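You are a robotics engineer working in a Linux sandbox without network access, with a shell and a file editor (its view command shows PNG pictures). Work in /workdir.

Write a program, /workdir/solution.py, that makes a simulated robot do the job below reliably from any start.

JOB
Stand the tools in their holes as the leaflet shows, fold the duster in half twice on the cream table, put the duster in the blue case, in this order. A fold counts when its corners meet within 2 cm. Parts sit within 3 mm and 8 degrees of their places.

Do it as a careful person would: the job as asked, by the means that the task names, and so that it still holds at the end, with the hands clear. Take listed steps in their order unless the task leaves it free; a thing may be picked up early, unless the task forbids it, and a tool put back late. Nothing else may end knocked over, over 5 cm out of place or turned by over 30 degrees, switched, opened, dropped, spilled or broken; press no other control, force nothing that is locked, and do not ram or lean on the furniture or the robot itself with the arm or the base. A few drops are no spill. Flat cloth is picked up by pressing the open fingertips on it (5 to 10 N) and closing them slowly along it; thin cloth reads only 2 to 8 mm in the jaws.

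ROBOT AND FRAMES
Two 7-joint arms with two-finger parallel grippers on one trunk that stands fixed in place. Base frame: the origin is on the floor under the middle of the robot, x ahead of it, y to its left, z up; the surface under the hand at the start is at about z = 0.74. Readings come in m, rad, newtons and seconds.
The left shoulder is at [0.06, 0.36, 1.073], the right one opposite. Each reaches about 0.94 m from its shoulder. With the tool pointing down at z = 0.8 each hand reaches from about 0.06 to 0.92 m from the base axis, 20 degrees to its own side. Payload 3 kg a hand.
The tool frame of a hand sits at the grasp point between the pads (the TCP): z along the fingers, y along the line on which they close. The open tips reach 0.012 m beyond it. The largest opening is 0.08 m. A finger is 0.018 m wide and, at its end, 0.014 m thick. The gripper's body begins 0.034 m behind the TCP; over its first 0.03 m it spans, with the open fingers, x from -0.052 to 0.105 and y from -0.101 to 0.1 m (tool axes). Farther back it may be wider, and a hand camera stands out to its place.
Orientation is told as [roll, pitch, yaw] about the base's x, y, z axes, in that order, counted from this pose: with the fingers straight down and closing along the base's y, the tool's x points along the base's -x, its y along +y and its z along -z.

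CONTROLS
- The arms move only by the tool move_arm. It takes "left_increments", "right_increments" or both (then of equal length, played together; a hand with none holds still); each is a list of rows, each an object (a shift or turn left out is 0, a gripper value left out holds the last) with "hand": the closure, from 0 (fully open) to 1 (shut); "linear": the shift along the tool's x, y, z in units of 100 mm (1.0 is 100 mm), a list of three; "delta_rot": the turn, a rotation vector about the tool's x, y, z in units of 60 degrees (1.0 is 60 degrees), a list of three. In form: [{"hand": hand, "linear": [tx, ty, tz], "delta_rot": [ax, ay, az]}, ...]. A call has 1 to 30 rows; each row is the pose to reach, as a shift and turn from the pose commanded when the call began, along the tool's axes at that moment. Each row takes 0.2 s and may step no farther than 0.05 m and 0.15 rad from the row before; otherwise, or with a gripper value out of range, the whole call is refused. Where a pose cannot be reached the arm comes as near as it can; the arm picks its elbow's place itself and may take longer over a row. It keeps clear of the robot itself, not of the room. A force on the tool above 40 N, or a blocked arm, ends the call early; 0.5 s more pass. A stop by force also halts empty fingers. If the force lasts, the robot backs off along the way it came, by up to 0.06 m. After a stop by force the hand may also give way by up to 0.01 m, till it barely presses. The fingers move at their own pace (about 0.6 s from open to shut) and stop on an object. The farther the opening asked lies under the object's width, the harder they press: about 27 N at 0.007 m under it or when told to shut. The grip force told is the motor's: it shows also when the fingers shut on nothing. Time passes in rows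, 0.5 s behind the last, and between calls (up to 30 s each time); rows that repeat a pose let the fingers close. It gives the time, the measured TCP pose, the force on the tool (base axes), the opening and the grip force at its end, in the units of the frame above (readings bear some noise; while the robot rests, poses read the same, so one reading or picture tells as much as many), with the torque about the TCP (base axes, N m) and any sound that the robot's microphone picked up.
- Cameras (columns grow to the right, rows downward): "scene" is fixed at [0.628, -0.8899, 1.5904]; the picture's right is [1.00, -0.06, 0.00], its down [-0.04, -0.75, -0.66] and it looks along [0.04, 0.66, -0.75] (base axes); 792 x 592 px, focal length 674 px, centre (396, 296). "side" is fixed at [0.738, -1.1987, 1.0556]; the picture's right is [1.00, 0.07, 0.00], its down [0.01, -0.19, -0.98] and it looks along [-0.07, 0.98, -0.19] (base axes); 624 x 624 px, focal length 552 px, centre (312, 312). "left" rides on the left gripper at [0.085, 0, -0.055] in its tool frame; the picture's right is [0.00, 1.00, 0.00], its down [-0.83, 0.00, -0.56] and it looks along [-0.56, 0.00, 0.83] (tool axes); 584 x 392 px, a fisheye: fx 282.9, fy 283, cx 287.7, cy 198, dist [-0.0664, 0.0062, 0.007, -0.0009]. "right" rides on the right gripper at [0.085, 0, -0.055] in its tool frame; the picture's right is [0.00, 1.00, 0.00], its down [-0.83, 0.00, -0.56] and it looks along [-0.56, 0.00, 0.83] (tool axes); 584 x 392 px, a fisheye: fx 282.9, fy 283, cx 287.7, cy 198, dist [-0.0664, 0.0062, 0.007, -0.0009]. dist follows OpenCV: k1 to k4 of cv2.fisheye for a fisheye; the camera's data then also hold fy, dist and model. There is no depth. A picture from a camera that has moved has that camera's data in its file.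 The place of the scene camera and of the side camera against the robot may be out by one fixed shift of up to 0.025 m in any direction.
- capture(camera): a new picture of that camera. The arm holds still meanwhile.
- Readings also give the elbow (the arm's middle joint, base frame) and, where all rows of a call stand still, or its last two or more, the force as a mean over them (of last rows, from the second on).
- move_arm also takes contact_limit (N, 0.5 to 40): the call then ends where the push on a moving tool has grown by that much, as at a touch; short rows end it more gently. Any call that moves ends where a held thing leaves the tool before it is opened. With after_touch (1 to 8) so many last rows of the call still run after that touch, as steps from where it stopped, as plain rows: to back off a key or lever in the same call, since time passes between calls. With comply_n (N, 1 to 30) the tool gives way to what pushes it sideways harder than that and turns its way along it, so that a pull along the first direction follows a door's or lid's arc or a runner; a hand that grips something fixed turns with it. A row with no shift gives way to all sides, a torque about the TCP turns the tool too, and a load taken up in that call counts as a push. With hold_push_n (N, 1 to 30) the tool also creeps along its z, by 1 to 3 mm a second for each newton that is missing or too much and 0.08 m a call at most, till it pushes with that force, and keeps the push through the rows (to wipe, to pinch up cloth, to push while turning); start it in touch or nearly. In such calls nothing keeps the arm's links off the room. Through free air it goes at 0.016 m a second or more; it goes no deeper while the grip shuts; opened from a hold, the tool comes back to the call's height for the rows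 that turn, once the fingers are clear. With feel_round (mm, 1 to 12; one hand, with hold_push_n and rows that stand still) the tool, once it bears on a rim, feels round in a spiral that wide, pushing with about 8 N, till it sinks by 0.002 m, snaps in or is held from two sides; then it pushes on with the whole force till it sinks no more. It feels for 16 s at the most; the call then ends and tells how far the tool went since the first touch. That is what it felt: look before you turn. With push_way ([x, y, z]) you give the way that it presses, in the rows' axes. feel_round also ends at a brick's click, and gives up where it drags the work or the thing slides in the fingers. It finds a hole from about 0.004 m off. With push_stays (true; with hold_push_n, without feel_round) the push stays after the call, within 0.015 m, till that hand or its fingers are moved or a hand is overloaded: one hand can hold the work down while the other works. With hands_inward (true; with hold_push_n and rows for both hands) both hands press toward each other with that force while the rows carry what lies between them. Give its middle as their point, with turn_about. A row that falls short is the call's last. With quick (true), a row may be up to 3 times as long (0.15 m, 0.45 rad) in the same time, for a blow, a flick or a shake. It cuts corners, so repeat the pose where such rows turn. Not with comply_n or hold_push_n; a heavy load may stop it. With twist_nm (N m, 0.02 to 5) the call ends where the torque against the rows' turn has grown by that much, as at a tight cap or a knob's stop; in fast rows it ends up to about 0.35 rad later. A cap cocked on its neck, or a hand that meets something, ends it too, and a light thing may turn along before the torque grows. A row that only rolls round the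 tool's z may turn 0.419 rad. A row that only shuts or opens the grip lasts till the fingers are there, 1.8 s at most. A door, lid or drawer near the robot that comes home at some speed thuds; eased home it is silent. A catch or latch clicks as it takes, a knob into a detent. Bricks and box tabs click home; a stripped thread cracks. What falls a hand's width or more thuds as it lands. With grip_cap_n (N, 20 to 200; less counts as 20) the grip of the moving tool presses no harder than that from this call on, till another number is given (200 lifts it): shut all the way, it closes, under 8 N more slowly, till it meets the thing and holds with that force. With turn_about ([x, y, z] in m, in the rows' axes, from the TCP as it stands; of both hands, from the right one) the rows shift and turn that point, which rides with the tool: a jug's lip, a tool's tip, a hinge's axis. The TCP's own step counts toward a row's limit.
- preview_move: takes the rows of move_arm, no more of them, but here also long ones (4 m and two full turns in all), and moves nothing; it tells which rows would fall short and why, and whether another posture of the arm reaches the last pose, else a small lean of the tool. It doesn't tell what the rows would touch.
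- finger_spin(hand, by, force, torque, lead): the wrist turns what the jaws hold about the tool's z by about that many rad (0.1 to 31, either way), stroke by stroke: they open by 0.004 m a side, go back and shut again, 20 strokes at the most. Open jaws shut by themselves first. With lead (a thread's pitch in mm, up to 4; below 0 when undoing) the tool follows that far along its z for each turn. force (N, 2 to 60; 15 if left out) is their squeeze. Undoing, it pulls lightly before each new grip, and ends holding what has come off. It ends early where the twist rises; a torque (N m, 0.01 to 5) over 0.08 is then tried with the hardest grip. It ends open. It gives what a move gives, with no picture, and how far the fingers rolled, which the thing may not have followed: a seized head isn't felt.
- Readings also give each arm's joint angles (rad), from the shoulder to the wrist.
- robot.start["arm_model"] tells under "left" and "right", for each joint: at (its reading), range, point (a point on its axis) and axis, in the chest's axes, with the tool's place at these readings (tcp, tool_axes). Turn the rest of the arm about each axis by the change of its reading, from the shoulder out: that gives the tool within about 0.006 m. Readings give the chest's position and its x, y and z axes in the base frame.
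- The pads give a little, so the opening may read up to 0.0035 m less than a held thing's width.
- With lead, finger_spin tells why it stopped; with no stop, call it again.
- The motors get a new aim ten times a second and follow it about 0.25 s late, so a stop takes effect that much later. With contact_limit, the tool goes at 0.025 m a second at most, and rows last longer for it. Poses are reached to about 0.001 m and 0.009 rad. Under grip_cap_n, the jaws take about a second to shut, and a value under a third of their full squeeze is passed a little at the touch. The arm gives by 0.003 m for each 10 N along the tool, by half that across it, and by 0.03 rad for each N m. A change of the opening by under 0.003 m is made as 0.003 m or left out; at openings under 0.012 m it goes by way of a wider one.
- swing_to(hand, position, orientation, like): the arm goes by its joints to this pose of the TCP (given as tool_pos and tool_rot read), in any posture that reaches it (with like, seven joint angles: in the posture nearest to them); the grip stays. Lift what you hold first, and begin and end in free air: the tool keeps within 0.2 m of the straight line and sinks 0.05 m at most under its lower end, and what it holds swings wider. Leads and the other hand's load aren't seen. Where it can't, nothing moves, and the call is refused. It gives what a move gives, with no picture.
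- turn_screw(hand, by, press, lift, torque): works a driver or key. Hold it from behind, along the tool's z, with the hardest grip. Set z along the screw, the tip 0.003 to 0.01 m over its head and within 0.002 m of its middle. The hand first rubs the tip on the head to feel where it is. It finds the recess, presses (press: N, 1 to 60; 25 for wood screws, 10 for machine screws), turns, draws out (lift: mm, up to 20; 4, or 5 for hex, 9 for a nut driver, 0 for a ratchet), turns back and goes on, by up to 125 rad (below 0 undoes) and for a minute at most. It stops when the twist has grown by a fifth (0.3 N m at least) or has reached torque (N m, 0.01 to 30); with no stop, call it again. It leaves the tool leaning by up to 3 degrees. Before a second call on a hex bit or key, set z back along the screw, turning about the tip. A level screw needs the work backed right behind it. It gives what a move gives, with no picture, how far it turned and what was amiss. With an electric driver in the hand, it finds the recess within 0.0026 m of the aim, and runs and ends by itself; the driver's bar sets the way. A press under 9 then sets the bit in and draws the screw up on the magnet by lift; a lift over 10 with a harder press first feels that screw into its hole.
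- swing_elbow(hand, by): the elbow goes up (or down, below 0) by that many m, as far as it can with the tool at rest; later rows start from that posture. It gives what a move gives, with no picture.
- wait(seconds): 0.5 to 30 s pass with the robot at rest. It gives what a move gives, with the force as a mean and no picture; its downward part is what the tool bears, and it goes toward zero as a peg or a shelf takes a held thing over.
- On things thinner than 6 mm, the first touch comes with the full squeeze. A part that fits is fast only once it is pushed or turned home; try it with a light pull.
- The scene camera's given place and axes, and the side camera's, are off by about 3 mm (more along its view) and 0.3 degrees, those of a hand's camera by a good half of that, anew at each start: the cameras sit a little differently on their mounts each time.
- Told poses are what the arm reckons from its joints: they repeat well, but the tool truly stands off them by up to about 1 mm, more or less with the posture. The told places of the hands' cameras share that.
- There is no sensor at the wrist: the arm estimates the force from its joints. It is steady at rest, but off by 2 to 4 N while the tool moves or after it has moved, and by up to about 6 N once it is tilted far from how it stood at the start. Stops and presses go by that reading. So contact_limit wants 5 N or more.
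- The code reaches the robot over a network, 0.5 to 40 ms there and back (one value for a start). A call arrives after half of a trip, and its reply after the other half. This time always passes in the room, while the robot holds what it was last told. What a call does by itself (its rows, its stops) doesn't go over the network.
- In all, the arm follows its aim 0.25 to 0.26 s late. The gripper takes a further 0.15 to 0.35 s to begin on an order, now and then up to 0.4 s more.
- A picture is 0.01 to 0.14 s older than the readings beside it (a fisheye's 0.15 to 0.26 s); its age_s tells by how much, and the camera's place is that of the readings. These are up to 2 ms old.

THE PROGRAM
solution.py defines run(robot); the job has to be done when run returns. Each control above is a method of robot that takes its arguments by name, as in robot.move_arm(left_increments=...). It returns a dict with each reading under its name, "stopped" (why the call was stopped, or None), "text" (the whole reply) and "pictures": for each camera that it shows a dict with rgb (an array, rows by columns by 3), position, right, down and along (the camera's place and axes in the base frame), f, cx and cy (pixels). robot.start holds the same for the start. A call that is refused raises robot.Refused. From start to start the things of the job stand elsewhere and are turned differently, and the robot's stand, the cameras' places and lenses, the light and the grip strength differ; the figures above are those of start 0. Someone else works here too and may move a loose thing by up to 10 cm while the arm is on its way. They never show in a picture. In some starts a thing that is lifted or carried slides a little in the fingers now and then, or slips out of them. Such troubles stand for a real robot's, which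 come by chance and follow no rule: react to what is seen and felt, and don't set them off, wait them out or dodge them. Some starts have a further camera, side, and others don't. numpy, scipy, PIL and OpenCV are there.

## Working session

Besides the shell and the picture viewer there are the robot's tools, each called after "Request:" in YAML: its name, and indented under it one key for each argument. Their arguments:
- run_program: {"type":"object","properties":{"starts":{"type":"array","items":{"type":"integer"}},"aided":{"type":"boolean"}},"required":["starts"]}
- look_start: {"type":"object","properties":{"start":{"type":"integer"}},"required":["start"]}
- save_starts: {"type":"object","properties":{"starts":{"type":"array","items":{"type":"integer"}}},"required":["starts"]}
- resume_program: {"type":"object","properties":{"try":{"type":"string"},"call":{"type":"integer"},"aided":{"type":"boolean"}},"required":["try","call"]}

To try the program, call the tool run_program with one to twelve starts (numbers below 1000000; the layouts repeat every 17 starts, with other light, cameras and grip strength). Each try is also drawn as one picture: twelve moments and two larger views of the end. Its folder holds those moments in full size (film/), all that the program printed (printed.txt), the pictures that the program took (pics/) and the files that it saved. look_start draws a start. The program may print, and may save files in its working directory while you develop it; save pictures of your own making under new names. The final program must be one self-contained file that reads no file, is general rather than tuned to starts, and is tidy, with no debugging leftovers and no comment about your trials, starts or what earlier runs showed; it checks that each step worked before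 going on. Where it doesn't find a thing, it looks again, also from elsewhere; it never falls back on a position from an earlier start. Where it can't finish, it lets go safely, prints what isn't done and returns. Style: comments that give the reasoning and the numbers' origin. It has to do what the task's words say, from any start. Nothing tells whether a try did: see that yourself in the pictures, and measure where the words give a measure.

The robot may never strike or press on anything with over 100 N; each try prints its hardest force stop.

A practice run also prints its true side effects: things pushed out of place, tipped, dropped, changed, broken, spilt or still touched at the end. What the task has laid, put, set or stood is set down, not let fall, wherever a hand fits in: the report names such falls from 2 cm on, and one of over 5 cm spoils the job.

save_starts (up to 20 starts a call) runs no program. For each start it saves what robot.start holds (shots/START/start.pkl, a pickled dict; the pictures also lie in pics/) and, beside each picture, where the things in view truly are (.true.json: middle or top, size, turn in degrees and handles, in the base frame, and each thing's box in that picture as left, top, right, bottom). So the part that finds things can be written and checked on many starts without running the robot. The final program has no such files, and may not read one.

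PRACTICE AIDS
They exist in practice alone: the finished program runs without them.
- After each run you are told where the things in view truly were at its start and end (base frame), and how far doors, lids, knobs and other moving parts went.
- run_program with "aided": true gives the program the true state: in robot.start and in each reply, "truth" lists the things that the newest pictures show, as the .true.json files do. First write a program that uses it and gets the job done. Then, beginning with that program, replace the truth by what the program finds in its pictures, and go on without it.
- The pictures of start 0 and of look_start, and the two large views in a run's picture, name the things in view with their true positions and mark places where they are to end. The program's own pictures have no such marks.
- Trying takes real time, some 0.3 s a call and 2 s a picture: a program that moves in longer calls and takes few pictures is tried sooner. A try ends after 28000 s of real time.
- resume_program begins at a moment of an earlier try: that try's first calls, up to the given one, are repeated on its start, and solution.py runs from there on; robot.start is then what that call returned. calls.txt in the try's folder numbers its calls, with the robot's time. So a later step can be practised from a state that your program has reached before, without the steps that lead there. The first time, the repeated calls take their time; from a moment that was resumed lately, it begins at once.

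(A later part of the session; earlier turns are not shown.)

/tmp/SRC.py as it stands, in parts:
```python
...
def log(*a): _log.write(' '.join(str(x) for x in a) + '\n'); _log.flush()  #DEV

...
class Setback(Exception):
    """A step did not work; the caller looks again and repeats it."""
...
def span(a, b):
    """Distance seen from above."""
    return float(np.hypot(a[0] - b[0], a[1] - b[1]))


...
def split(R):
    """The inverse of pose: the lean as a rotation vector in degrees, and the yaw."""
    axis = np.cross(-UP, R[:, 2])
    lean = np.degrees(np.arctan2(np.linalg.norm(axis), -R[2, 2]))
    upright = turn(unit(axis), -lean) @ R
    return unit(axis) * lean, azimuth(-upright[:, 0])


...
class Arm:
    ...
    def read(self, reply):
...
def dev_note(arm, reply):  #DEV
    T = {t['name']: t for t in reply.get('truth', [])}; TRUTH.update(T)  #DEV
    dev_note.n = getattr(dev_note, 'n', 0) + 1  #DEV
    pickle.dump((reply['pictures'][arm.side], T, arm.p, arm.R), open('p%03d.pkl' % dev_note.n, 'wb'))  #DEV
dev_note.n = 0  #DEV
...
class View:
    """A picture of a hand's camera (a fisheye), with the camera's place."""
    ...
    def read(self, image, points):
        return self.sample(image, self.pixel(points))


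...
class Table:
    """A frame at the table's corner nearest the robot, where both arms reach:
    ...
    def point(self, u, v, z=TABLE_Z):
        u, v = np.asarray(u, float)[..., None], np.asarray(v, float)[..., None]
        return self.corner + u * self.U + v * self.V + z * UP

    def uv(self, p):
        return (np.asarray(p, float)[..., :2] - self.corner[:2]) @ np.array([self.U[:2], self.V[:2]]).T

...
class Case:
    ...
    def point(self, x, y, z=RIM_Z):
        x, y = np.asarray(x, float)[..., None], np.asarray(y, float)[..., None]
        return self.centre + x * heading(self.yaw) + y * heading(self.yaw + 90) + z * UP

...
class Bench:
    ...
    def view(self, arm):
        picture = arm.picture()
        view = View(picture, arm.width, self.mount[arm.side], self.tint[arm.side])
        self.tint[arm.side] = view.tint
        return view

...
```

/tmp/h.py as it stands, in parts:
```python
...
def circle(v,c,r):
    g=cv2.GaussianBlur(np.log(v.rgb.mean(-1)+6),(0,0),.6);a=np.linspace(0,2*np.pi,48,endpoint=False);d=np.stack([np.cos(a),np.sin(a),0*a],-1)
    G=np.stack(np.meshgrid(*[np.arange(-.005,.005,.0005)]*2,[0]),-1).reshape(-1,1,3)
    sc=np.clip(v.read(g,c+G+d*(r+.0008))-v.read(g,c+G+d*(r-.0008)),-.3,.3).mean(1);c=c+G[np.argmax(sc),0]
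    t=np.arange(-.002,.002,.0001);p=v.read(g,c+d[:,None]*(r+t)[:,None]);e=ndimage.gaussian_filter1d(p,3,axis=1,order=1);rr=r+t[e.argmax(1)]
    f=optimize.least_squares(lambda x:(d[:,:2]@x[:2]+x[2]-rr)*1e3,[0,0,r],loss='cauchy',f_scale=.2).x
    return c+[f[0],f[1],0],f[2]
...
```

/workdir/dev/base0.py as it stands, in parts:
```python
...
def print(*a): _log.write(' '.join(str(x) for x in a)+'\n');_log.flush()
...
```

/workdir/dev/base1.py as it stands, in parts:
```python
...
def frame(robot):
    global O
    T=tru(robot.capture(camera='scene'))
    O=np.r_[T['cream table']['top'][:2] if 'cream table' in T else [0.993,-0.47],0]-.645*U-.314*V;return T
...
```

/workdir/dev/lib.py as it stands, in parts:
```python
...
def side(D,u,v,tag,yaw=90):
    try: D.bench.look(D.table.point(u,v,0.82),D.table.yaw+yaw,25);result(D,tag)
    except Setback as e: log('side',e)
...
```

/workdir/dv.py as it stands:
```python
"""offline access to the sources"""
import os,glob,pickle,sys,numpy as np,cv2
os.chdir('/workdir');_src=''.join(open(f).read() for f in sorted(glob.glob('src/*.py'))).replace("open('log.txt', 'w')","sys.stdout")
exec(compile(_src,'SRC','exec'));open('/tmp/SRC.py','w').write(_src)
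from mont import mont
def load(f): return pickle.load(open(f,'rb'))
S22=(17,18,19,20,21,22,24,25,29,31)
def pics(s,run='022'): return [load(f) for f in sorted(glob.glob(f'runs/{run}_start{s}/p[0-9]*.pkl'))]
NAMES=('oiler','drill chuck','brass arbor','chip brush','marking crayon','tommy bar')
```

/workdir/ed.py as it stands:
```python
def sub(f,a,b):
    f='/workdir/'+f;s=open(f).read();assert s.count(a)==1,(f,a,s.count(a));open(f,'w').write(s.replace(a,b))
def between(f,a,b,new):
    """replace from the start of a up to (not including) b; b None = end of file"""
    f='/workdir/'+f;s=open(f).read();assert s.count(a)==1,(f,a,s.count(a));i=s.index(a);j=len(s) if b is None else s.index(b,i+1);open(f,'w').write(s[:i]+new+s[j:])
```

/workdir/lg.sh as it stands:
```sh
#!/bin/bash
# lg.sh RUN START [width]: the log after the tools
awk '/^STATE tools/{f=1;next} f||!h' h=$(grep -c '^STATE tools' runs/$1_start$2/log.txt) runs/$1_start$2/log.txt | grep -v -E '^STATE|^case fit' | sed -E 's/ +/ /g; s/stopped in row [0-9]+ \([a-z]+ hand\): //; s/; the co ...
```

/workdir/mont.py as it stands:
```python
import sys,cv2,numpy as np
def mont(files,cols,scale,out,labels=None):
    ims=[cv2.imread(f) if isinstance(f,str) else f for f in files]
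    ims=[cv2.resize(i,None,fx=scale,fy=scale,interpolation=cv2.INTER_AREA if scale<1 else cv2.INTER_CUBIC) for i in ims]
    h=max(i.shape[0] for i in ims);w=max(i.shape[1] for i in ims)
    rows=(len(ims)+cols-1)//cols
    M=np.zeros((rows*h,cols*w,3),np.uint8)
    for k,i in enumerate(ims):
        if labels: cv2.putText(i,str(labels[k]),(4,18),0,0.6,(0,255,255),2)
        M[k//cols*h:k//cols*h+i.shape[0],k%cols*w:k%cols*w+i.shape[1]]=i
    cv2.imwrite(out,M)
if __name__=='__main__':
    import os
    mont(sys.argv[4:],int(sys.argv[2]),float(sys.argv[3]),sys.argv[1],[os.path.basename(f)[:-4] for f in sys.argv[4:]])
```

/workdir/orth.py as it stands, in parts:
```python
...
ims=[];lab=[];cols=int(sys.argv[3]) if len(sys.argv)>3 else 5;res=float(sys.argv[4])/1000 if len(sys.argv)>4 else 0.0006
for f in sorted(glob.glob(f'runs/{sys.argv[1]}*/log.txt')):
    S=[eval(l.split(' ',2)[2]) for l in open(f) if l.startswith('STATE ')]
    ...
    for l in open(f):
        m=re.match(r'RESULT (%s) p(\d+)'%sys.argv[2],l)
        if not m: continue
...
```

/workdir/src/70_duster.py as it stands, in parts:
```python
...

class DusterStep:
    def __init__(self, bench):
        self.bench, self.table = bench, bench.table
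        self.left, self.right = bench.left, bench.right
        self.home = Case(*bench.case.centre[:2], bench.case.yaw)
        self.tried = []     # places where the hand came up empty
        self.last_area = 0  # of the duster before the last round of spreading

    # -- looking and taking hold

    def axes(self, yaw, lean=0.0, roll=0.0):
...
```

View /workdir/v/a.png

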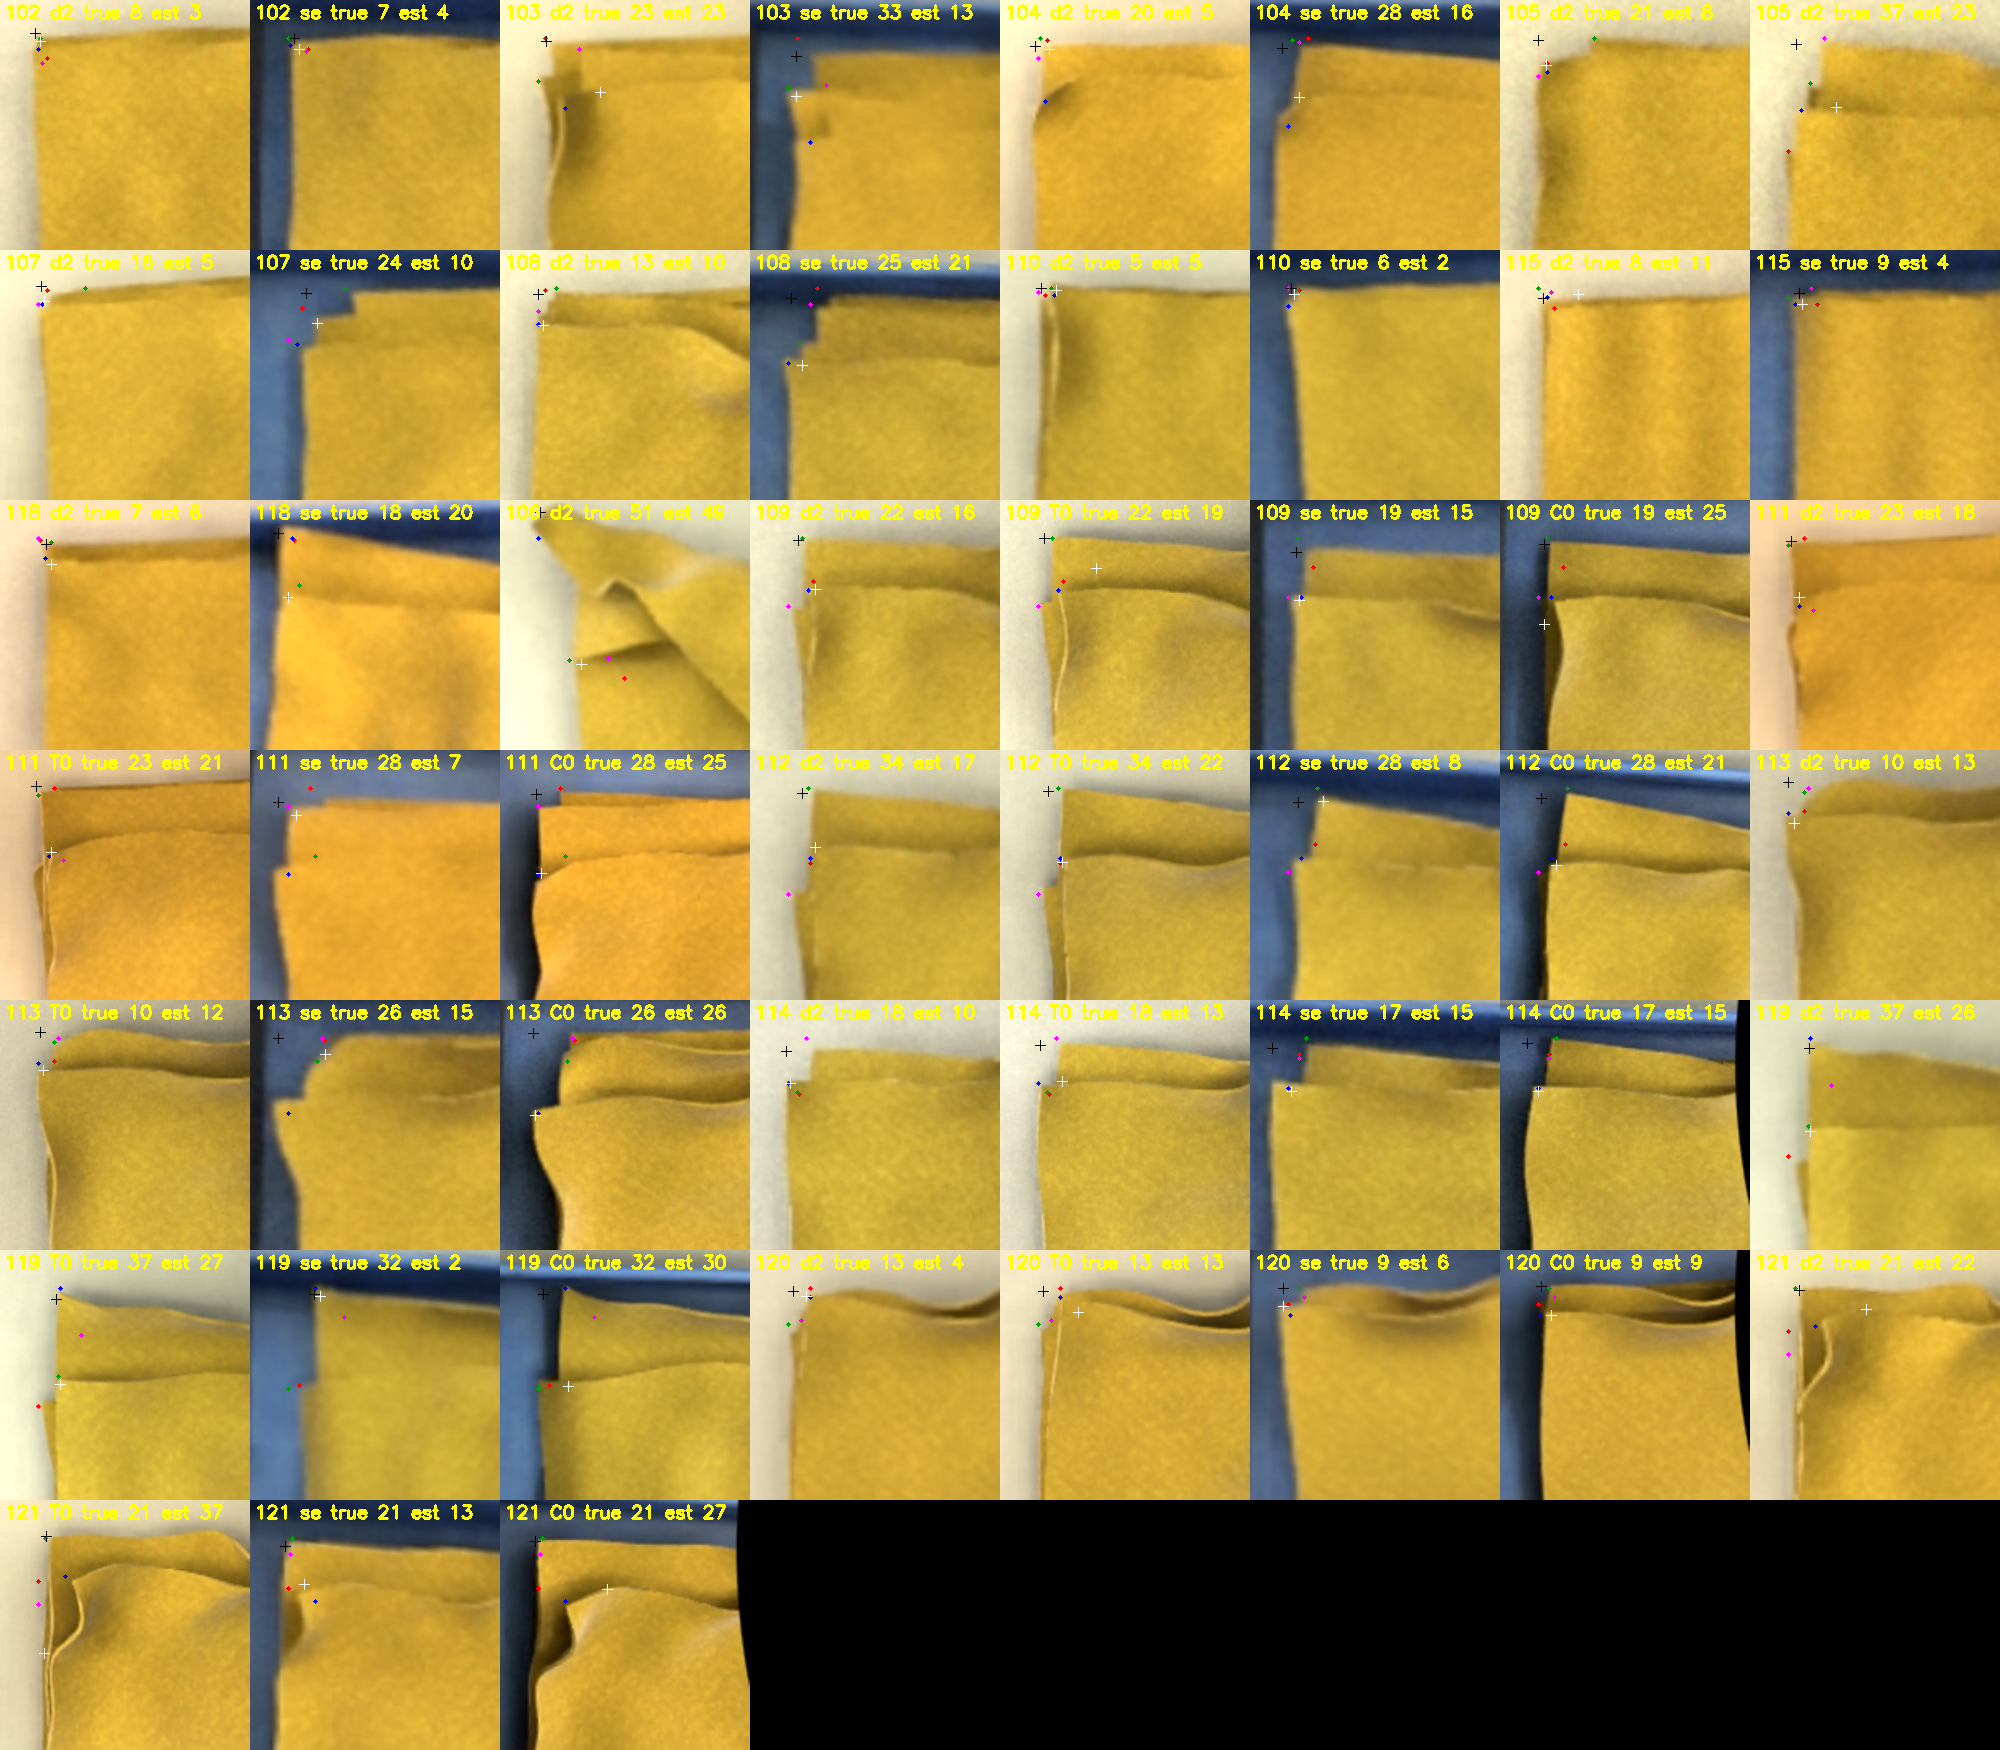

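```bash
cd /workdir; ./lg.sh 069 122 260 | tail -32; for s in 106 117 116; do echo == $s; ./lg.sh 069 $s 240 | grep -E '^\[[0-9]+\] !|SETBACK' | head -12; done
```

```text
[248 p29] look area 0.29 [[318, 315, 4], [403, 273, 1], [424, 151, 1], [313, 106, 1]] w 0.0800 0.0798 elb 1.38 1.34
[257 p29] grab [0.394 0.19 ] 0.7636 [[318, 315, 4], [403, 273, 1], [424, 151, 1], [313, 106, 1]] w 0.0800 0.0045 elb 1.38 1.29
[275 p31] look area 0.24 [[121, 466, 1], [119, 556, 1], [153, 447, 1], [83, 442, 1]] w 0.0800 0.0798 elb 1.38 1.40
[278 p32] look area 0.21 [[121, 466, 1], [119, 556, 1], [153, 447, 1], [83, 442, 1]] w 0.0800 0.0798 elb 1.38 1.30
slide plan (-0.0935, -0.03, 0, 0, 36, 36)
wall 0.0038 [-0.9 -0.7 0.1]
lag 3.822553729274345 -33.34218322237902
slid 0.005 [-1.1 2.5 0. ] [ 0.0004 0.0005 -0.0002]
case at [0.4531 0.157 ] 4.3065737218019535 expected [0.455 0.15 ] 299 s
ROUND 300
[303 p34] look area 0.12 [[121, 466, 1], [119, 556, 1], [153, 447, 1], [83, 442, 1]] w 0.0800 0.0198 elb 1.38 1.39
[307 p35] look area 0.21 [[121, 466, 1], [119, 556, 1], [153, 447, 1], [83, 442, 1]] w 0.0800 0.0198 elb 1.38 1.28
[317 p35] grab [0.134 0.49 ] 0.7644 [[121, 466, 1], [119, 556, 1], [153, 447, 1], [83, 442, 1]] w 0.0800 0.0066 elb 1.38 1.19
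ROUND 333
[336 p36] look area 0.25 [[300, 118, 13], [226, 198, 21], [254, 121, 11], [252, 38, 1]] w 0.0800 0.0800 elb 1.38 1.40
[338 p37] look area 0.20 [[300, 118, 13], [226, 198, 21], [254, 121, 11], [252, 38, 1]] w 0.0800 0.0800 elb 1.38 1.39
edge [0.278 0.224] [0.254 0.038] False 0.188 
[343] swing right [ 0.526 -0.5772 0.9997] [ 0.349 -0.012 -0.785 2.272 -0.009 0.887 -1.569] None
[360 p37] pinch left [0.2466 0.2119] yaw -97 touch 0.7543 True 7 [[300, 118, 13], [226, 198, 21], [254, 121, 11], [252, 38, 1]] w 0.0024 0.0800 elb 1.16 1.39
[373 p37] pinch right [0.2634 0.0529] yaw 83 touch 0.7670 True 7 [[300, 118, 13], [226, 198, 21], [254, 121, 11], [252, 38, 1]] w 0.0022 0.0082 elb 1.16 1.34
[377] ! left p [ 0.4428 -0.1948 0.8318] off [ 0.1254 0.0047 -0.2282] ang 53.5 q [ 1.012 0.639 -0.044 1.859 -0.082 0.469 -0.641] F [-0.3 -0.4 -0.7] right hand out of reach, approached as far as the arm can: row 7 (row 7: joint 6, 7 at its end (1 is at the shoul
Q (0.165, 0.09, 1.06, 0) [ 1. 0.6 -0. 1.9 -0.1 0.5 -0.6] [-0.9 0.7 1.1 2.4 2.2 -0.6 -3.6] w 0.0018 0.0013
SETBACK the hands did not get where they should
[383] ! right p [ 0.438 -0.3141 0.8376] off [ 0.0543 -0.1331 -0.3124] ang 37.7 q [-0.916 0.658 1.168 2.354 2.253 -0.579 -3.651] F [-1.5 -1. 0.5] right hand out of reach, approached as far as the arm can: row 1 (row 1: joint 6, 7 at its end (1 is at the shoulde
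SETBACK2 the right arm did not get where it should
ROUND 383
[384] ! right p [ 0.4365 -0.3129 0.8453] off [-0.0277 -0.1418 -0.1961] ang 45.9 q [-0.935 0.632 1.197 2.368 2.264 -0.578 -3.646] F [-0.3 -1.3 0.2] right hand out of reach, approached as far as the arm can: row 1 (row 1: joint 6, 7 at its end (1 is at the shoul
[385] ! right p [ 0.4347 -0.3121 0.8531] off [-0.0225 -0.1622 -0.1883] ang 45.8 q [-0.963 0.613 1.229 2.379 2.279 -0.578 -3.644] F [-1.6 -2.5 0.4] right hand out of reach, approached as far as the arm can: row 1 (row 1: joint 6, 7 at its end (1 is at the shoul
[386] ! right p [ 0.435 -0.3119 0.8578] off [-0.2344 0.05 -0.1836] ang 46.0 q [-0.984 0.604 1.251 2.384 2.286 -0.576 -3.648] F [-0.9 -0.9 0.1] right hand out of reach, approached as far as the arm can: row 1 (row 1: joint 6, 7 at its end (1 is at the shoulder)
[386] ! right p [ 0.4335 -0.3108 0.8623] off [-0.2003 -0.3378 -0.1791] ang 46.0 q [-0.993 0.581 1.269 2.396 2.292 -0.569 -3.641] F [-0.6 -0.3 0. ] right hand out of reach, approached as far as the arm can: row 1 (row 1: joint 6, 7 at its end (1 is at the shoul
SETBACK the duster was not found
== 106
== 117
[365] ! right p [ 0.481 -0.2837 0.7527] off [0. 0. 0.0001] ang 0.0 q [ 0.382 0.426 -0.129 2.571 0.356 0.154 -0.527] F [ 0.8 -0.5 -0.8] the force on the tool passed its limit at 40 N (the readings are from after the stop)
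[366] ! right p [ 0.481 -0.2839 0.7526] off [ 0. -0.0002 -0.0001] ang 0.0 q [ 0.382 0.426 -0.129 2.571 0.354 0.154 -0.527] F [-1. -1.6 0.4] the force on the tool passed its limit at 40 N (the readings are from after the stop)
[369] ! right p [ 0.4806 -0.2834 0.753 ] off [-0.0004 0.0005 0.0004] ang 0.1 q [ 0.384 0.426 -0.131 2.573 0.354 0.155 -0.524] F [ 0.8 -0.6 -0.3] the force on the tool passed its limit at 40 N (the readings are from after the stop)
SETBACK the right hand does not hold the duster
[549] ! right p [ 0.3482 -0.2039 0.7551] off [0.0005 0.0007 0.0011] ang 0.8 q [ 0.48 0.309 -0.065 2.866 -0.347 -0.035 -0.129] F [-0.2 0.4 0.6] the force on the tool passed its limit at 40 N (the readings are from after the stop)
[550] ! right p [ 0.3482 -0.2043 0.754 ] off [ 0. -0.0004 -0.0011] ang 0.0 q [ 0.483 0.314 -0.07 2.864 -0.347 -0.037 -0.127] F [ 1.6 -0.3 -1. ] the force on the tool passed its limit at 40 N (the readings are from after the stop)
[1031] ! right p [ 0.3406 -0.198 0.7539] off [ 0.0003 0.0004 -0.0003] ang 0.6 q [ 0.375 0.333 -0.065 2.805 -0.967 -0.01 0.414] F [ 0.6 -0.5 0. ] the force on the tool passed its limit at 40 N (the readings are from after the stop)
SETBACK the right hand does not hold the duster
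== 116
[677] ! right p [ 0.6559 -0.2 0.754 ] off [ 0.0005 -0.0004 -0.0003] ang 0.2 q [ 0.005 0.742 0.25 1.906 -0.337 0.532 -1.97 ] F [0.6 2.1 1. ] the held thing left the tool
[797] ! right p [ 0.6767 -0.2075 0.7542] off [-0.0003 -0.0003 0. ] ang 0.3 q [ 0.201 0.756 0.04 1.84 -0.049 0.543 -2.147] F [ 0.2 0.4 -1. ] the held thing left the tool
[1044] ! right p [ 0.687 -0.2323 0.7535] off [ 0.0004 -0.0008 0.0002] ang 0.2 q [ 0.014 0.812 0.183 1.728 -0.07 0.714 -2.389] F [ 2.1 0.2 -2.1] the force on the tool passed its limit at 40 N (the readings are from after the stop)
[1146] ! left p [0.5862 0.0077 0.7553] off [-0.0009 0.001 0.0004] ang 0.5 q [ 0.368 0.771 0.202 1.827 0.059 0.583 -1.763] F [-0.1 2.3 3.2] the held thing left the tool
[1307] ! right p [ 0.5113 -0.0929 0.7521] off [-0.0004 0.0003 -0.0001] ang 0.1 q [ 0.36 0.565 0.143 2.258 -0.237 0.332 -1.182] F [ 1.6 1.6 -1. ] the force on the tool passed its limit at 40 N (the readings are from after the stop)
[1308] ! right p [ 0.5116 -0.0928 0.7523] off [0.0003 0.0001 0.0002] ang 0.0 q [ 0.358 0.565 0.143 2.257 -0.237 0.333 -1.18 ] F [0.8 1.1 1.9] the force on the tool passed its limit at 40 N (the readings are from after the stop)
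```

```bash
cd /workdir; for r in 068 069; do for d in runs/${r}_start*; do s=${d##*start}; ./lg.sh $r $s 200 | grep -E 'SETBACK' | sed "s/^/$s /"; done; done | awk '{k=$0; sub(/^[0-9]+ /,"",k); c[k]++; s[k]=s[k]" "$1} END{for(k in c) print c[k],k,s[k]}' | sort -rn; grep -h 'SETBACK [0-9]' runs/06[89]_start*/log.txt | cut -c1-100; grep -h -E '^STATE (tools|room)' runs/068*/log.txt | sed -E "s/STATE (\w+) \{'time': ([0-9]+).*/\1 \2/" | tr '\n' ' '; grep ROUND runs/068_start105/log.txt | tr '\n' ' '
```

```text
6 SETBACK the right arm did not get where it should  102 103 105 111 120 121
5 SETBACK the right hand does not hold the duster  118 111 117 117 119
3 SETBACK the hands did not get where they should  109 112 122
2 SETBACK the left hand does not hold the duster  120 121
2 SETBACK the case could not be slid to its place  110 118
1 SETBACK2 the right arm did not get where it should  122
1 SETBACK2 the left arm did not get where it should  120
1 SETBACK the duster was not found  122
SETBACK 86 the drill chuck has slipped out
SETBACK 120 the drill chuck is not between the pads
SETBACK 148 the drill chuck is not where it seemed to be
SETBACK 182 the drill chuck is not between the pads
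SETBACK 86 the drill chuck has slipped out
tools 278 room 384 tools 238 room 303 tools 246 room 308 tools 254 room 316 tools 230 room 284 tools 256 room 317 tools 269 room 350 tools 231 tools 286 room 350 tools 239 room 298 ROUND 317 ROUND 342 ROUND 377 ROUND 437 ROUND 493 ROUND 548 ROUND 656 ROUND 718 ROUND 782 ROUND 841 ROUND 882 ROUND 939 ROUND 1062 ROUND 1121 ROUND 1153 ROUND 1209 ROUND 1276 ROUND 1351 ROUND 1414 
```

```bash
cd /workdir; for x in "068 102" "068 103" "068 105" "069 111" "069 120" "069 121" "069 109" "069 112"; do echo == $x; ./lg.sh $x 330 | grep -B3 -E 'SETBACK2? the (right|left) arm did not|hands did not' | sed -E 's/\[\[.*\]\]//; s/out of reach, approached as far as the arm can//' | cut -c1-270; done; for s in 110 118; do ./lg.sh 068 $s 200 | grep -E 'case at|slide plan|lag|SETBACK the case' | head -16; done; cat runs/068_start111/log.txt | tail -12 | cut -c1-250;
```

```text
== 068 102
[282 p29] look area 0.19  w 0.0801 0.0801 elb 1.38 1.28
[291 p29] grab [0.406 0.202] 0.7587  w 0.0801 0.0039 elb 1.38 1.21
[295] ! right p [ 0.7251 -0.1036 1.1574] off [ 0.0028 -0.1347 0.0074] ang 9.3 q [ 2.857 -1.04 -1.606 0.986 -1.101 1.826 0.195] F [-0.9 0.7 -0.8] right hand : row 17 (row 17: joint 1 at its end (1 is at the shoulder); short by 0.009 m and 0.0 rad)
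SETBACK the right arm did not get where it should
== 068 103
edge [0.01 0.166] [ 0.08 -0.006] False 0.186 
[431 p39] pinch left [0.0223 0.1537] yaw -68 touch 0.7558 True 7  w 0.0072 0.0796 elb 1.28 1.36
[435] ! right p [ 0.3645 -0.2164 0.8373] off [-0. -0.0003 0.0373] ang 0.6 q [-0.007 -0.047 0.562 2.937 0.675 0.173 -1.278] F [ 0.2 -0.8 2.5] the arm was blocked (arm near the other arm)
SETBACK the right arm did not get where it should
== 068 105
[865] ! left p [ 0.5306 -0.2437 0.7549] off [-0.0009 0.0003 0.0001] ang 0.2 q [ 0.81 1.171 0.201 1.04 -0.367 0.977 -1.316] F [-0.3 -1.3 -1.1] the held thing left the tool
[867 p50] pinch left [0.2703 0.2105] yaw -94 touch 0.7548 True 2  w 0.0023 0.0800 elb 1.12 1.39
[871] ! right p [ 0.3946 -0.3637 0.7979] off [-0.0005 -0.0002 0.0179] ang 0.2 q [-0.105 0.129 0.152 2.915 0.323 0.059 -0.998] F [-0.4 -0.8 0.6] the arm was blocked (arm near the other arm)
SETBACK the right arm did not get where it should
== 069 111
edge [0.292 0.228] [0.284 0.012] False 0.216 
[982 p54] pinch left [0.2842 0.2123] yaw -92 touch 0.7547 True 7  w 0.0038 0.0801 elb 1.11 1.38
[987] ! right p [ 0.4789 -0.3103 0.7996] off [-0.0001 -0.0004 0.0196] ang 0.3 q [-0.255 0.291 0.445 2.69 0.688 -0.003 -1.276] F [0.4 0.3 1.3] the arm was blocked (arm near the other arm)
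SETBACK the right arm did not get where it should
== 069 120
[445] ! left p [ 0.4387 -0.1998 0.7886] off [-0.0363 -0.4519 -0.3114] ang 62.2 q [ 1.204 0.754 -0.223 1.812 -0.002 0.436 0.813] F [ 0. 0.8 -0.2] left hand : row 1 (row 1: the arm would meet the other arm; short by 0.037 m and 0.0 rad)
[447] swing left [ 0.4011 -0.0096 0.7532] [ 1.073 0.656 -0.168 2.009 -0.216 0.934 0.586] stopped (left hand): the force on the tool passed its limit at 53 N (the readings are from after the stop)
[448] ! left p [ 0.4069 -0.0357 0.7596] off [-0.0681 -0.2878 -0.3404] ang 57.4 q [ 1.11 0.661 -0.185 1.981 -0.223 0.887 0.705] F [-0.8 1.7 1.1] the force on the tool passed its limit at 43 N (the readings are from after the stop)
SETBACK2 the left arm did not get where it should
--
edge [0.03 0.094] [0.276 0.128] False 0.248 
[468 p40] pinch left [0.0575 0.1077] yaw 7 touch 0.7553 True 7  w 0.0023 0.0000 elb 1.27 1.36
[469] ! right p [ 0.6245 -0.5042 0.9905] off [ 0.0567 -0.2565 0.1905] ang 69.3 q [ 0.236 0.227 -0.511 2.025 0.15 0.942 -1.655] F [-1.3 -0.3 1.8] the force on the tool passed its limit at 40 N (the readings are from after the stop)
SETBACK the right arm did not get where it should
== 069 121
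edge [-0.004 0.09 ] [0.248 0.012] False 0.264 
[500 p40] pinch left [0.0334 0.086 ] yaw -17 touch 0.7553 True 7  w 0.0024 0.0798 elb 1.27 1.37
[500] ! right p [ 0.5966 -0.5737 1.0015] off [ 0.1594 -0.2386 0.2015] ang 54.4 q [-0.194 0.168 -0.19 2.046 0.03 0.935 -1.531] F [-1.2 1.6 0.4] the force on the tool passed its limit at 40 N (the readings are from after the stop)
SETBACK the right arm did not get where it should
== 069 109
[614 p58] pinch right [0.1215 0.0692] yaw 114 touch 0.7557 True 7  w 0.0021 0.0024 elb 1.29 1.32
[615] ! left p [0.5075 0.0418 0.756 ] off [ 0.0931 0.1232 -0.304 ] ang 65.8 q [ 0.363 0.599 0.23 2.206 0.288 0.309 -1.658] F [-1.5 -1.3 2.2] the force on the tool passed its limit at 40 N (the readings are from after the stop)
Q (0.165, 0.09, 1.06, 0) [ 0.4 0.6 0.2 2.2 0.3 0.3 -1.7] [ 0.4 0.5 0.3 2.5 1.1 -0. -1.7] w 0.0021 0.0023
SETBACK the hands did not get where they should
== 069 112
[502 p40] pinch right [0.0819 0.0821] yaw 90 touch 0.7571 True 7  w 0.0063 0.0032 elb 1.25 1.23
[506] ! left p [ 0.4857 -0.0952 0.8256] off [ 0.1097 0.0882 -0.2344] ang 54.5 q [ 0.192 0.668 0.607 1.995 -0.496 0.525 -0.632] F [ 1.4 0.9 -1.2] left hand : row 6 (row 6: the arm would meet the other arm; short by 0.006 m and 0.035 rad)
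Q (0.165, 0.09, 1.06, 0) [ 0.2 0.7 0.6 2. -0.5 0.5 -0.6] [ 1.4 0.3 -0.9 2.6 0.9 0.4 -1.9] w 0.0027 0.0027
SETBACK the hands did not get where they should
slide plan (0.0, -0.1175, 180, 0, 55, 55)
lag 18.12620396055673 34.430248423399206
case at [0.4829 0.1442] -11.833507265783624 expected [0.455 0.15 ] 336 s
slide plan (-0.0935, -0.03, 0, 0, 4, 4)
lag 0.0 11.833507265783624
case at [0.4566 0.1478] -1.2211925129599877 expected [0.455 0.15 ] 349 s
slide plan (0.0, -0.1175, 180, 0, 55, 55)
lag 23.578178478201835 0.0
case at [0.254 0.1736] -143.4254682926005 expected [0.1969 0.1516] 1046 s
slide plan (-0.0935, -0.03, 180, 0, 33, 33)
lag 7.341197397242576 0.0
case at [0.2039 0.1391] -164.09060402719058 expected [0.1969 0.1516] 1066 s
slide plan (-0.0935, -0.03, 180, 0, 3, 3)
lag 7.341197397242576 -8.06063808980548
case at [0.2033 0.1386] -164.5039620829731 expected [0.1969 0.1516] 1079 s
slide plan (-0.0935, -0.03, 180, 0, 3, 3)
slide plan (-0.0935, -0.03, 0, 0, 39, 39)
lag 2.5473181825703897 33.59761336043201
case at [0.4569 0.145 ] -2.569352221575855 expected [0.455 0.15 ] 297 s
slide plan (-0.0935, -0.03, 0, 0, 38, 38)
lag 9.91704895701838 0.0
case at [0.2124 0.1804] -80.4663060139992 expected [0.1916 0.1719] 979 s
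slide plan (-0.0935, -0.03, 0, 0, 4, 4)
lag 9.91704895701838 -10.727215964316201
case at [0.207 0.1791] -81.56282624568195 expected [0.1916 0.1719] 996 s
slide plan (-0.0935, -0.03, 0, 0, 3, 3)
lag 8.62692655867864 -9.630695732633455
case at [0.2069 0.179 ] -81.67000792525772 expected [0.1916 0.1719] 1013 s
slide plan (-0.0935, -0.03, 0, 0, 3, 3)
lag 7.341197397242576 -9.523514053057681
case at [0.2067 0.1793] -82.05854722258488 expected [0.1916 0.1719] 1029 s
slide plan (-0.0935, -0.03, 0, 0, 3, 3)
slide plan (-0.0935, -0.03, 0, 0, 3, 3)
wall 0.0038 [-1.9  2.8  1. ]
lag 7.983556145555409 -7.824119415444727
slid 0.0088 [2.7 1.1 4.3] [0.0016 0.     0.0009]
case fit [ 0.7004 -0.3344  0.    ] 323.2 0.88 [0.7, -0.334, 0.753] -37.0
case at [0.452  0.1641] 8.02509405015212 expected [0.455 0.15 ] 345 s
slide plan (-0.0935, -0.03, 0, 0, 3, 3)
wall 0.0038 [1.9 0.2 0.3]
lag 6.699765177760187 -8.025094050152177
slid 0.008 [0.6 3.8 0.5] [ 0.      0.001  -0.0005]
case fit [ 0.6987 -0.3349  0.    ] 322.2 0.89 [0.698, -0.335, 0.753] -38.0
case at [0.4511 0.1626] 7.045511526729342 expected [0.455 0.15 ] 359 s
```

```bash
cd /workdir; for x in "069 117" "069 116" "068 110" "068 105" "069 114"; do ./lg.sh $x 210 | grep -E 'scoop |far end' | sed -E 's/ elb.*//' | head -7; echo; done; cat pz.py
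```

```text
[762 p49] scoop 0.14700000000000013 [-0.0039 0.1475] 0.7571 [ 1.9 -0.4 2.9] [[280, 93, 1], [-14, 91, -2], [-19, 90, -1], [275, 90, 10]] w 0.0799 0.0022
[769 p50] far end 0.19700000000000026 0.12700000000000017 -0.141 -0.02099999999999996 [[201, 144, 1], [-11, 54, -37], [24, 95, 93], [128, 87, 7]] w 0.0799 0.0018
[777 p51] far end 0.11900000000000015 0.13100000000000017 -0.20750000000000024 -0.02099999999999996 [[123, 149, 1], [-57, 105, -101], [15, 96, 97], [36, 88, 14]] w 0.0799 0.0018
[1135 p63] scoop 0.16100000000000017 [-0.0031 0.1622] 0.7567 [-0.6 -0.6 -0.9] [[274, 104, 13], [278, 131, 5], [-12, 107, 6], [-14, 108, 18]] w 0.0799 0.0101
[1143 p64] scoop 0.16100000000000017 [-0.0044 0.1604] 0.7559 [ 1.2 1.6 -1.4] [[273, 103, 13], [278, 131, 5], [-11, 106, 6], [-15, 109, 19]] w 0.0799 0.0097
[1276 p68] scoop 0.15100000000000016 [-0.0031 0.1522] 0.7569 [ 2. -4. 3.3] [[278, 95, 4], [266, 92, 9], [-25, 107, -12], [-19, 97, -1]] w 0.0799 0.0025
[1283 p69] far end 0.18500000000000022 0.13300000000000015 -0.141 -0.022999999999999965 [[191, 152, 4], [93, 85, 12], [-9, 124, 107], [-34, 62, -46]] w 0.0799 0.0025

[952 p56] scoop 0.14700000000000016 [-0.0041 0.1468] 0.7561 [1.6 0.4 0.2] [[280, 96, 1], [-12, 91, -10], [-14, 90, -7], [277, 92, 4]] w 0.0798 0.0023
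[958 p57] far end 0.19100000000000028 0.13100000000000023 -0.141 -0.01899999999999991 [[198, 152, 1], [-39, 93, -51], [14, 91, 90], [117, 84, 2]] w 0.0798 0.0023
[966 p58] far end 0.1247000000000001 0.13330000000000022 -0.20150000000000026 -0.01899999999999991 [[128, 152, 1], [-50, 53, -57], [11, 91, 87], [41, 84, 7]] w 0.0798 0.0023
[1257 p68] scoop 0.16700000000000018 [-0.003 0.1672] 0.7569 [1.8 1.5 2.7] [[274, 107, 3], [266, 103, 3], [-26, 111, -7], [-10, 114, -15]] w 0.0798 0.0023
[1264 p69] far end 0.1950000000000002 0.13608000000000023 -0.141 -0.024999999999999915 [[191, 147, 11], [112, 94, 1], [51, 128, 89], [-27, 83, -50]] w 0.0798 0.0019
[1273 p70] far end 0.10900000000000017 0.1350000000000002 -0.20550000000000018 -0.024999999999999915 [[109, 147, 11], [12, 93, 5], [44, 121, 91], [-58, 90, -85]] w 0.0798 0.0019

[682 p44] scoop 0.14700000000000019 [[287, 96, 1], [-9, 92, 6], [-19, 106, 5], [276, 92, 7]] w 0.0801 0.0112
[688 p45] far end 0.21300000000000022 0.11300000000000016 -0.141 -0.018999999999999958 [[220, 142, 1], [-22, 83, -19], [8, 108, 103], [110, 63, 1]] w 0.0801 0.0112
[697 p46] far end 0.12500000000000017 0.11500000000000021 -0.2235000000000002 -0.018999999999999958 [[131, 139, 1], [-34, 71, -83], [7, 108, 102], [15, 61, 18]] w 0.0801 0.0112
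[935 p55] scoop 0.14500000000000018 [[289, 94, 2], [-7, 95, 3], [-12, 91, 1], [287, 97, 1]] w 0.0801 0.0025
[941 p56] far end 0.1310000000000002 0.08500000000000017 -0.141 -0.012999999999999925 [[130, 85, 2], [10, 94, 89], [4, 92, 90], [130, 87, 1]] w 0.0801 0.0025

[631 p43] scoop 0.15100000000000016 [[-4, 95, -2], [290, 112, 1], [285, 107, 9], [-7, 113, 2]] w 0.0798 0.0024
[638 p44] far end 0.13100000000000017 0.09300000000000018 -0.141 -0.01099999999999993 [[4, 100, 86], [131, 95, 1], [125, 93, 11], [18, 113, 93]] w 0.0798 0.0024
[1038 p54] scoop 0.16100000000000017 [[288, 110, 7], [-10, 106, 3], [-13, 107, 5], [279, 107, 8]] w 0.0800 0.0030
[1044 p55] far end 0.13100000000000017 0.10100000000000016 -0.141 -0.01499999999999994 [[131, 107, 8], [29, 112, 84], [37, 110, 95], [109, 99, 6]] w 0.0800 0.0029
[1510 p68] scoop 0.1610000000000002 [[290, 109, 1], [281, 106, 6], [-13, 110, 14], [-7, 109, 12]] w 0.0796 0.0093
[1517 p69] far end 0.19900000000000018 0.1450000000000002 -0.141 -0.018999999999999937 [[205, 170, 1], [117, 100, 8], [20, 111, 103], [-32, 71, -32]] w 0.0796 0.0092
[1525 p70] far end 0.11900000000000019 0.1450000000000002 -0.20950000000000016 -0.018999999999999937 [[125, 165, 1], [19, 98, 18], [21, 111, 103], [-45, 78, -87]] w 0.0796 0.0092

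[663 p47] scoop 0.14900000000000013 [-0.0034 0.1492] 0.7559 [-0.8 1.1 1. ] [[279, 91, 2], [280, 96, 1], [-14, 90, -6], [-14, 95, 5]] w 0.0801 0.0100
[669 p47] scoop 0.14900000000000013 [-0.0037 0.1491] 0.7558 [-0.5 -0.4 1.1] [[279, 91, 2], [280, 96, 1], [-14, 90, -6], [-14, 95, 5]] w 0.0801 0.0026
[676 p48] far end 0.16700000000000023 0.09460000000000014 -0.141 -0.018999999999999913 [[113, 82, 1], [187, 128, 1], [-36, 59, -57], [36, 101, 95]] w 0.0801 0.0026
[683 p49] far end 0.1210000000000002 0.0970000000000002 -0.1775000000000002 -0.018999999999999913 [[73, 85, 1], [148, 130, 1], [-64, 61, -60], [46, 143, 79]] w 0.0801 0.0026
[1100 p63] scoop 0.14700000000000013 [-0.003 0.1477] 0.7574 [-0.5 -1.3 4.5] [[279, 93, 5], [279, 94, 3], [-17, 90, -8], [-18, 90, 4]] w 0.0801 0.0036
[1107 p64] far end 0.11500000000000019 0.08100000000000016 -0.141 -0.020999999999999942 [[110, 81, 6], [116, 81, 5], [-12, 99, 81], [51, 128, 91]] w 0.0801 0.0027

"""pz.py RUN:n,n,... ...: raw hand pictures with the true corners -> v/a.png"""
from dv import *
ims=[];lab=[]
for a in sys.argv[1:]:
    run,ns=a.split(':');run=glob.glob(f'runs/{run}*')[0]
    for n in ns.split(','):
        pic,T,p,R=load(f'{run}/p{int(n):03d}.pkl');v=View(pic,0.08);im=pic['rgb'][...,::-1].copy()
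        for j,c in enumerate(T.get('duster',{}).get('own_corners',[])): cv2.circle(im,tuple(int(x) for x in v.pixel(c)),1,[(0,0,255),(255,0,0),(0,160,0),(255,0,255)][j],-1)
        ims.append(im[:330]);lab.append(f'{run[5:]} {n}')
mont(ims,3,1,'v/a.png',lab)
```

```bash
cd /workdir; python - <<'E'
from ed import *
sub('src/70_duster.py','''

class DusterStep:''','''

def layer_corners(view, frame, way, z):
    """In a close view of a folded corner near the frame's origin, pointing the way (+-1, +-1): the
    top layer's corner and the outermost reach of all layers, in that frame. A hem shows as a sharp
    line, and the top layer's corner is the innermost place from which two such lines set out."""
    inward = np.meshgrid(*[np.arange(-0.015, 0.066, 0.0005)] * 2, indexing='ij')
    places = frame.point(-way[0] * inward[0], -way[1] * inward[1], z)
    shade = view.read(np.log(view.rgb.sum(-1) + 12), places)
    cloth = view.read(view.features[1], places) < -0.35
    near = cloth & (inward[0] < 0.035) & (inward[1] < 0.035)
    if near.sum() < 400:
        raise Setback('the folded corner is not in the picture')
    fits = []
    for axis, flip in ((0, lambda image: image), (1, np.transpose)):
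        rise = abs(ndimage.gaussian_filter(flip(shade), 1.3, order=(1, 0)))
        sharp = ndimage.maximum_filter1d(rise - ndimage.median_filter(rise, size=(21, 1)), 3, axis=0)
        rim = ndimage.maximum_filter1d(flip(cloth) & ~np.roll(flip(cloth), 1, 0), 5, axis=0)
        # A flat hem rises by 0.02 or more a cell; the weave and the grain stay under three medians.
        line = np.maximum(np.clip(sharp / max(0.016, 5 * np.median(rise[flip(cloth)])), 0, 1), rim).astype(np.float32)
        best = 0
        for slope in np.tan(np.radians(np.arange(-30, 31, 5))):
            halves = np.zeros((2, 101, 101), np.float32)
            for half, along in zip(halves, (np.arange(3, 23), np.arange(23, 43))):
                half[np.round(50 + slope * along).astype(int), 50 + along] = 1 / len(along)
            best = np.maximum(best, np.minimum(*(cv2.filter2D(line, -1, half) for half in halves)))
        fits.append(flip(best))
    both = np.minimum(*fits) * ndimage.binary_dilation(cloth, iterations=3) * (np.maximum(*inward) < 0.04)
    good = both >= min(0.75, 0.9 * both.max())
    # Along a hem the fit fades slowly, so of each patch of good fits only the best place counts.
    patches, count = ndimage.label(good)
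    peaks = ndimage.maximum_position(sum(fits) - 5 * sum(inward), patches, range(1, count + 1))
    top = max(peaks, key=lambda peak: sum(peak))
    return (-np.array(way) * [inward[0][top], inward[1][top]],
            -np.array(way) * [np.percentile(side[near], 0.5) for side in inward])


class DusterStep:''')
E
cat > tc.py <<'E'
"""tc.py RUNGLOB TAGREGEX: layer_corners against the truth"""
from dv import *
import re
ims=[];lab=[]
for f in sorted(glob.glob(f'runs/{sys.argv[1]}*/log.txt')):
    S=[eval(l.split(' ',2)[2]) for l in open(f) if l.startswith('STATE ')]
    if not S: continue
    tb=Table(S[-1]['table'][:2],S[-1]['table'][2])
    for l in open(f):
        m=re.match(r'RESULT (%s) p(\d+)'%sys.argv[2],l)
        if not m: continue
        pic,T,p,R=load(f[:-7]+'p%03d.pkl'%int(m.group(2)));v=View(pic,0.08,np.array(S[-1]['mount']),np.array(S[-1]['tint']['right'],np.float32))
        if 'duster' not in T: continue
        C=np.array(T['duster']['own_corners']);c=tb.uv(C)
        if np.ptp(c[:,0])>0.2:
            k=np.argsort(np.linalg.norm(C[:,:2]-v.position[:2],axis=1))[:2];C,c=C[k],c[k];way=np.array((1 if c[0,0]>.1 else -1,-1));z=.744
        else: incase=c[:,0].mean()>.25;way=np.array((-1,1) if incase else (1,-1));z=0.756 if incase else 0.751
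        tip=way*(c*way).max(0);fr=Table(tb.point(*tip),tb.yaw)
        try: top,out=layer_corners(v,fr,way,z)
        except Setback as e: print(f,l[:30],e);continue
        n=np.arange(-.015,.05,.0003);a,b=np.meshgrid(n,n,indexing='ij');im=v.read(v.rgb,fr.point(-way[0]*a,-way[1]*b,z))[...,::-1];im=np.clip(im*170/np.median(im[120:,120:,1]),0,255).astype(np.uint8)
        px=lambda q:tuple(int(x) for x in ((-q*way-n[0])/.0003)[::-1])
        for j,q in enumerate(C[np.argsort(C[:,2])]): cv2.circle(im,px(fr.uv(q)),2,[(0,0,255),(255,0,255),(0,160,0),(255,0,0)][j if len(C)>2 else 3*j],-1)
        cv2.drawMarker(im,px(top),(255,255,255),cv2.MARKER_CROSS,10);cv2.drawMarker(im,px(out),(0,0,0),cv2.MARKER_CROSS,10)
        ims.append(im);lab.append(f[14:-8]+' p'+m.group(2)+' t%.0f e%.0f'%(1000*np.linalg.norm(c[:,None]-c,axis=2).max(),1000*span(top,out)))
mont(ims,int(sys.argv[3]) if len(sys.argv)>3 else 8,1,'v/a.png',lab)
E
rm v/a.png; python tc.py '069' 'close[TC][01]'
```

```text
(no output)
```

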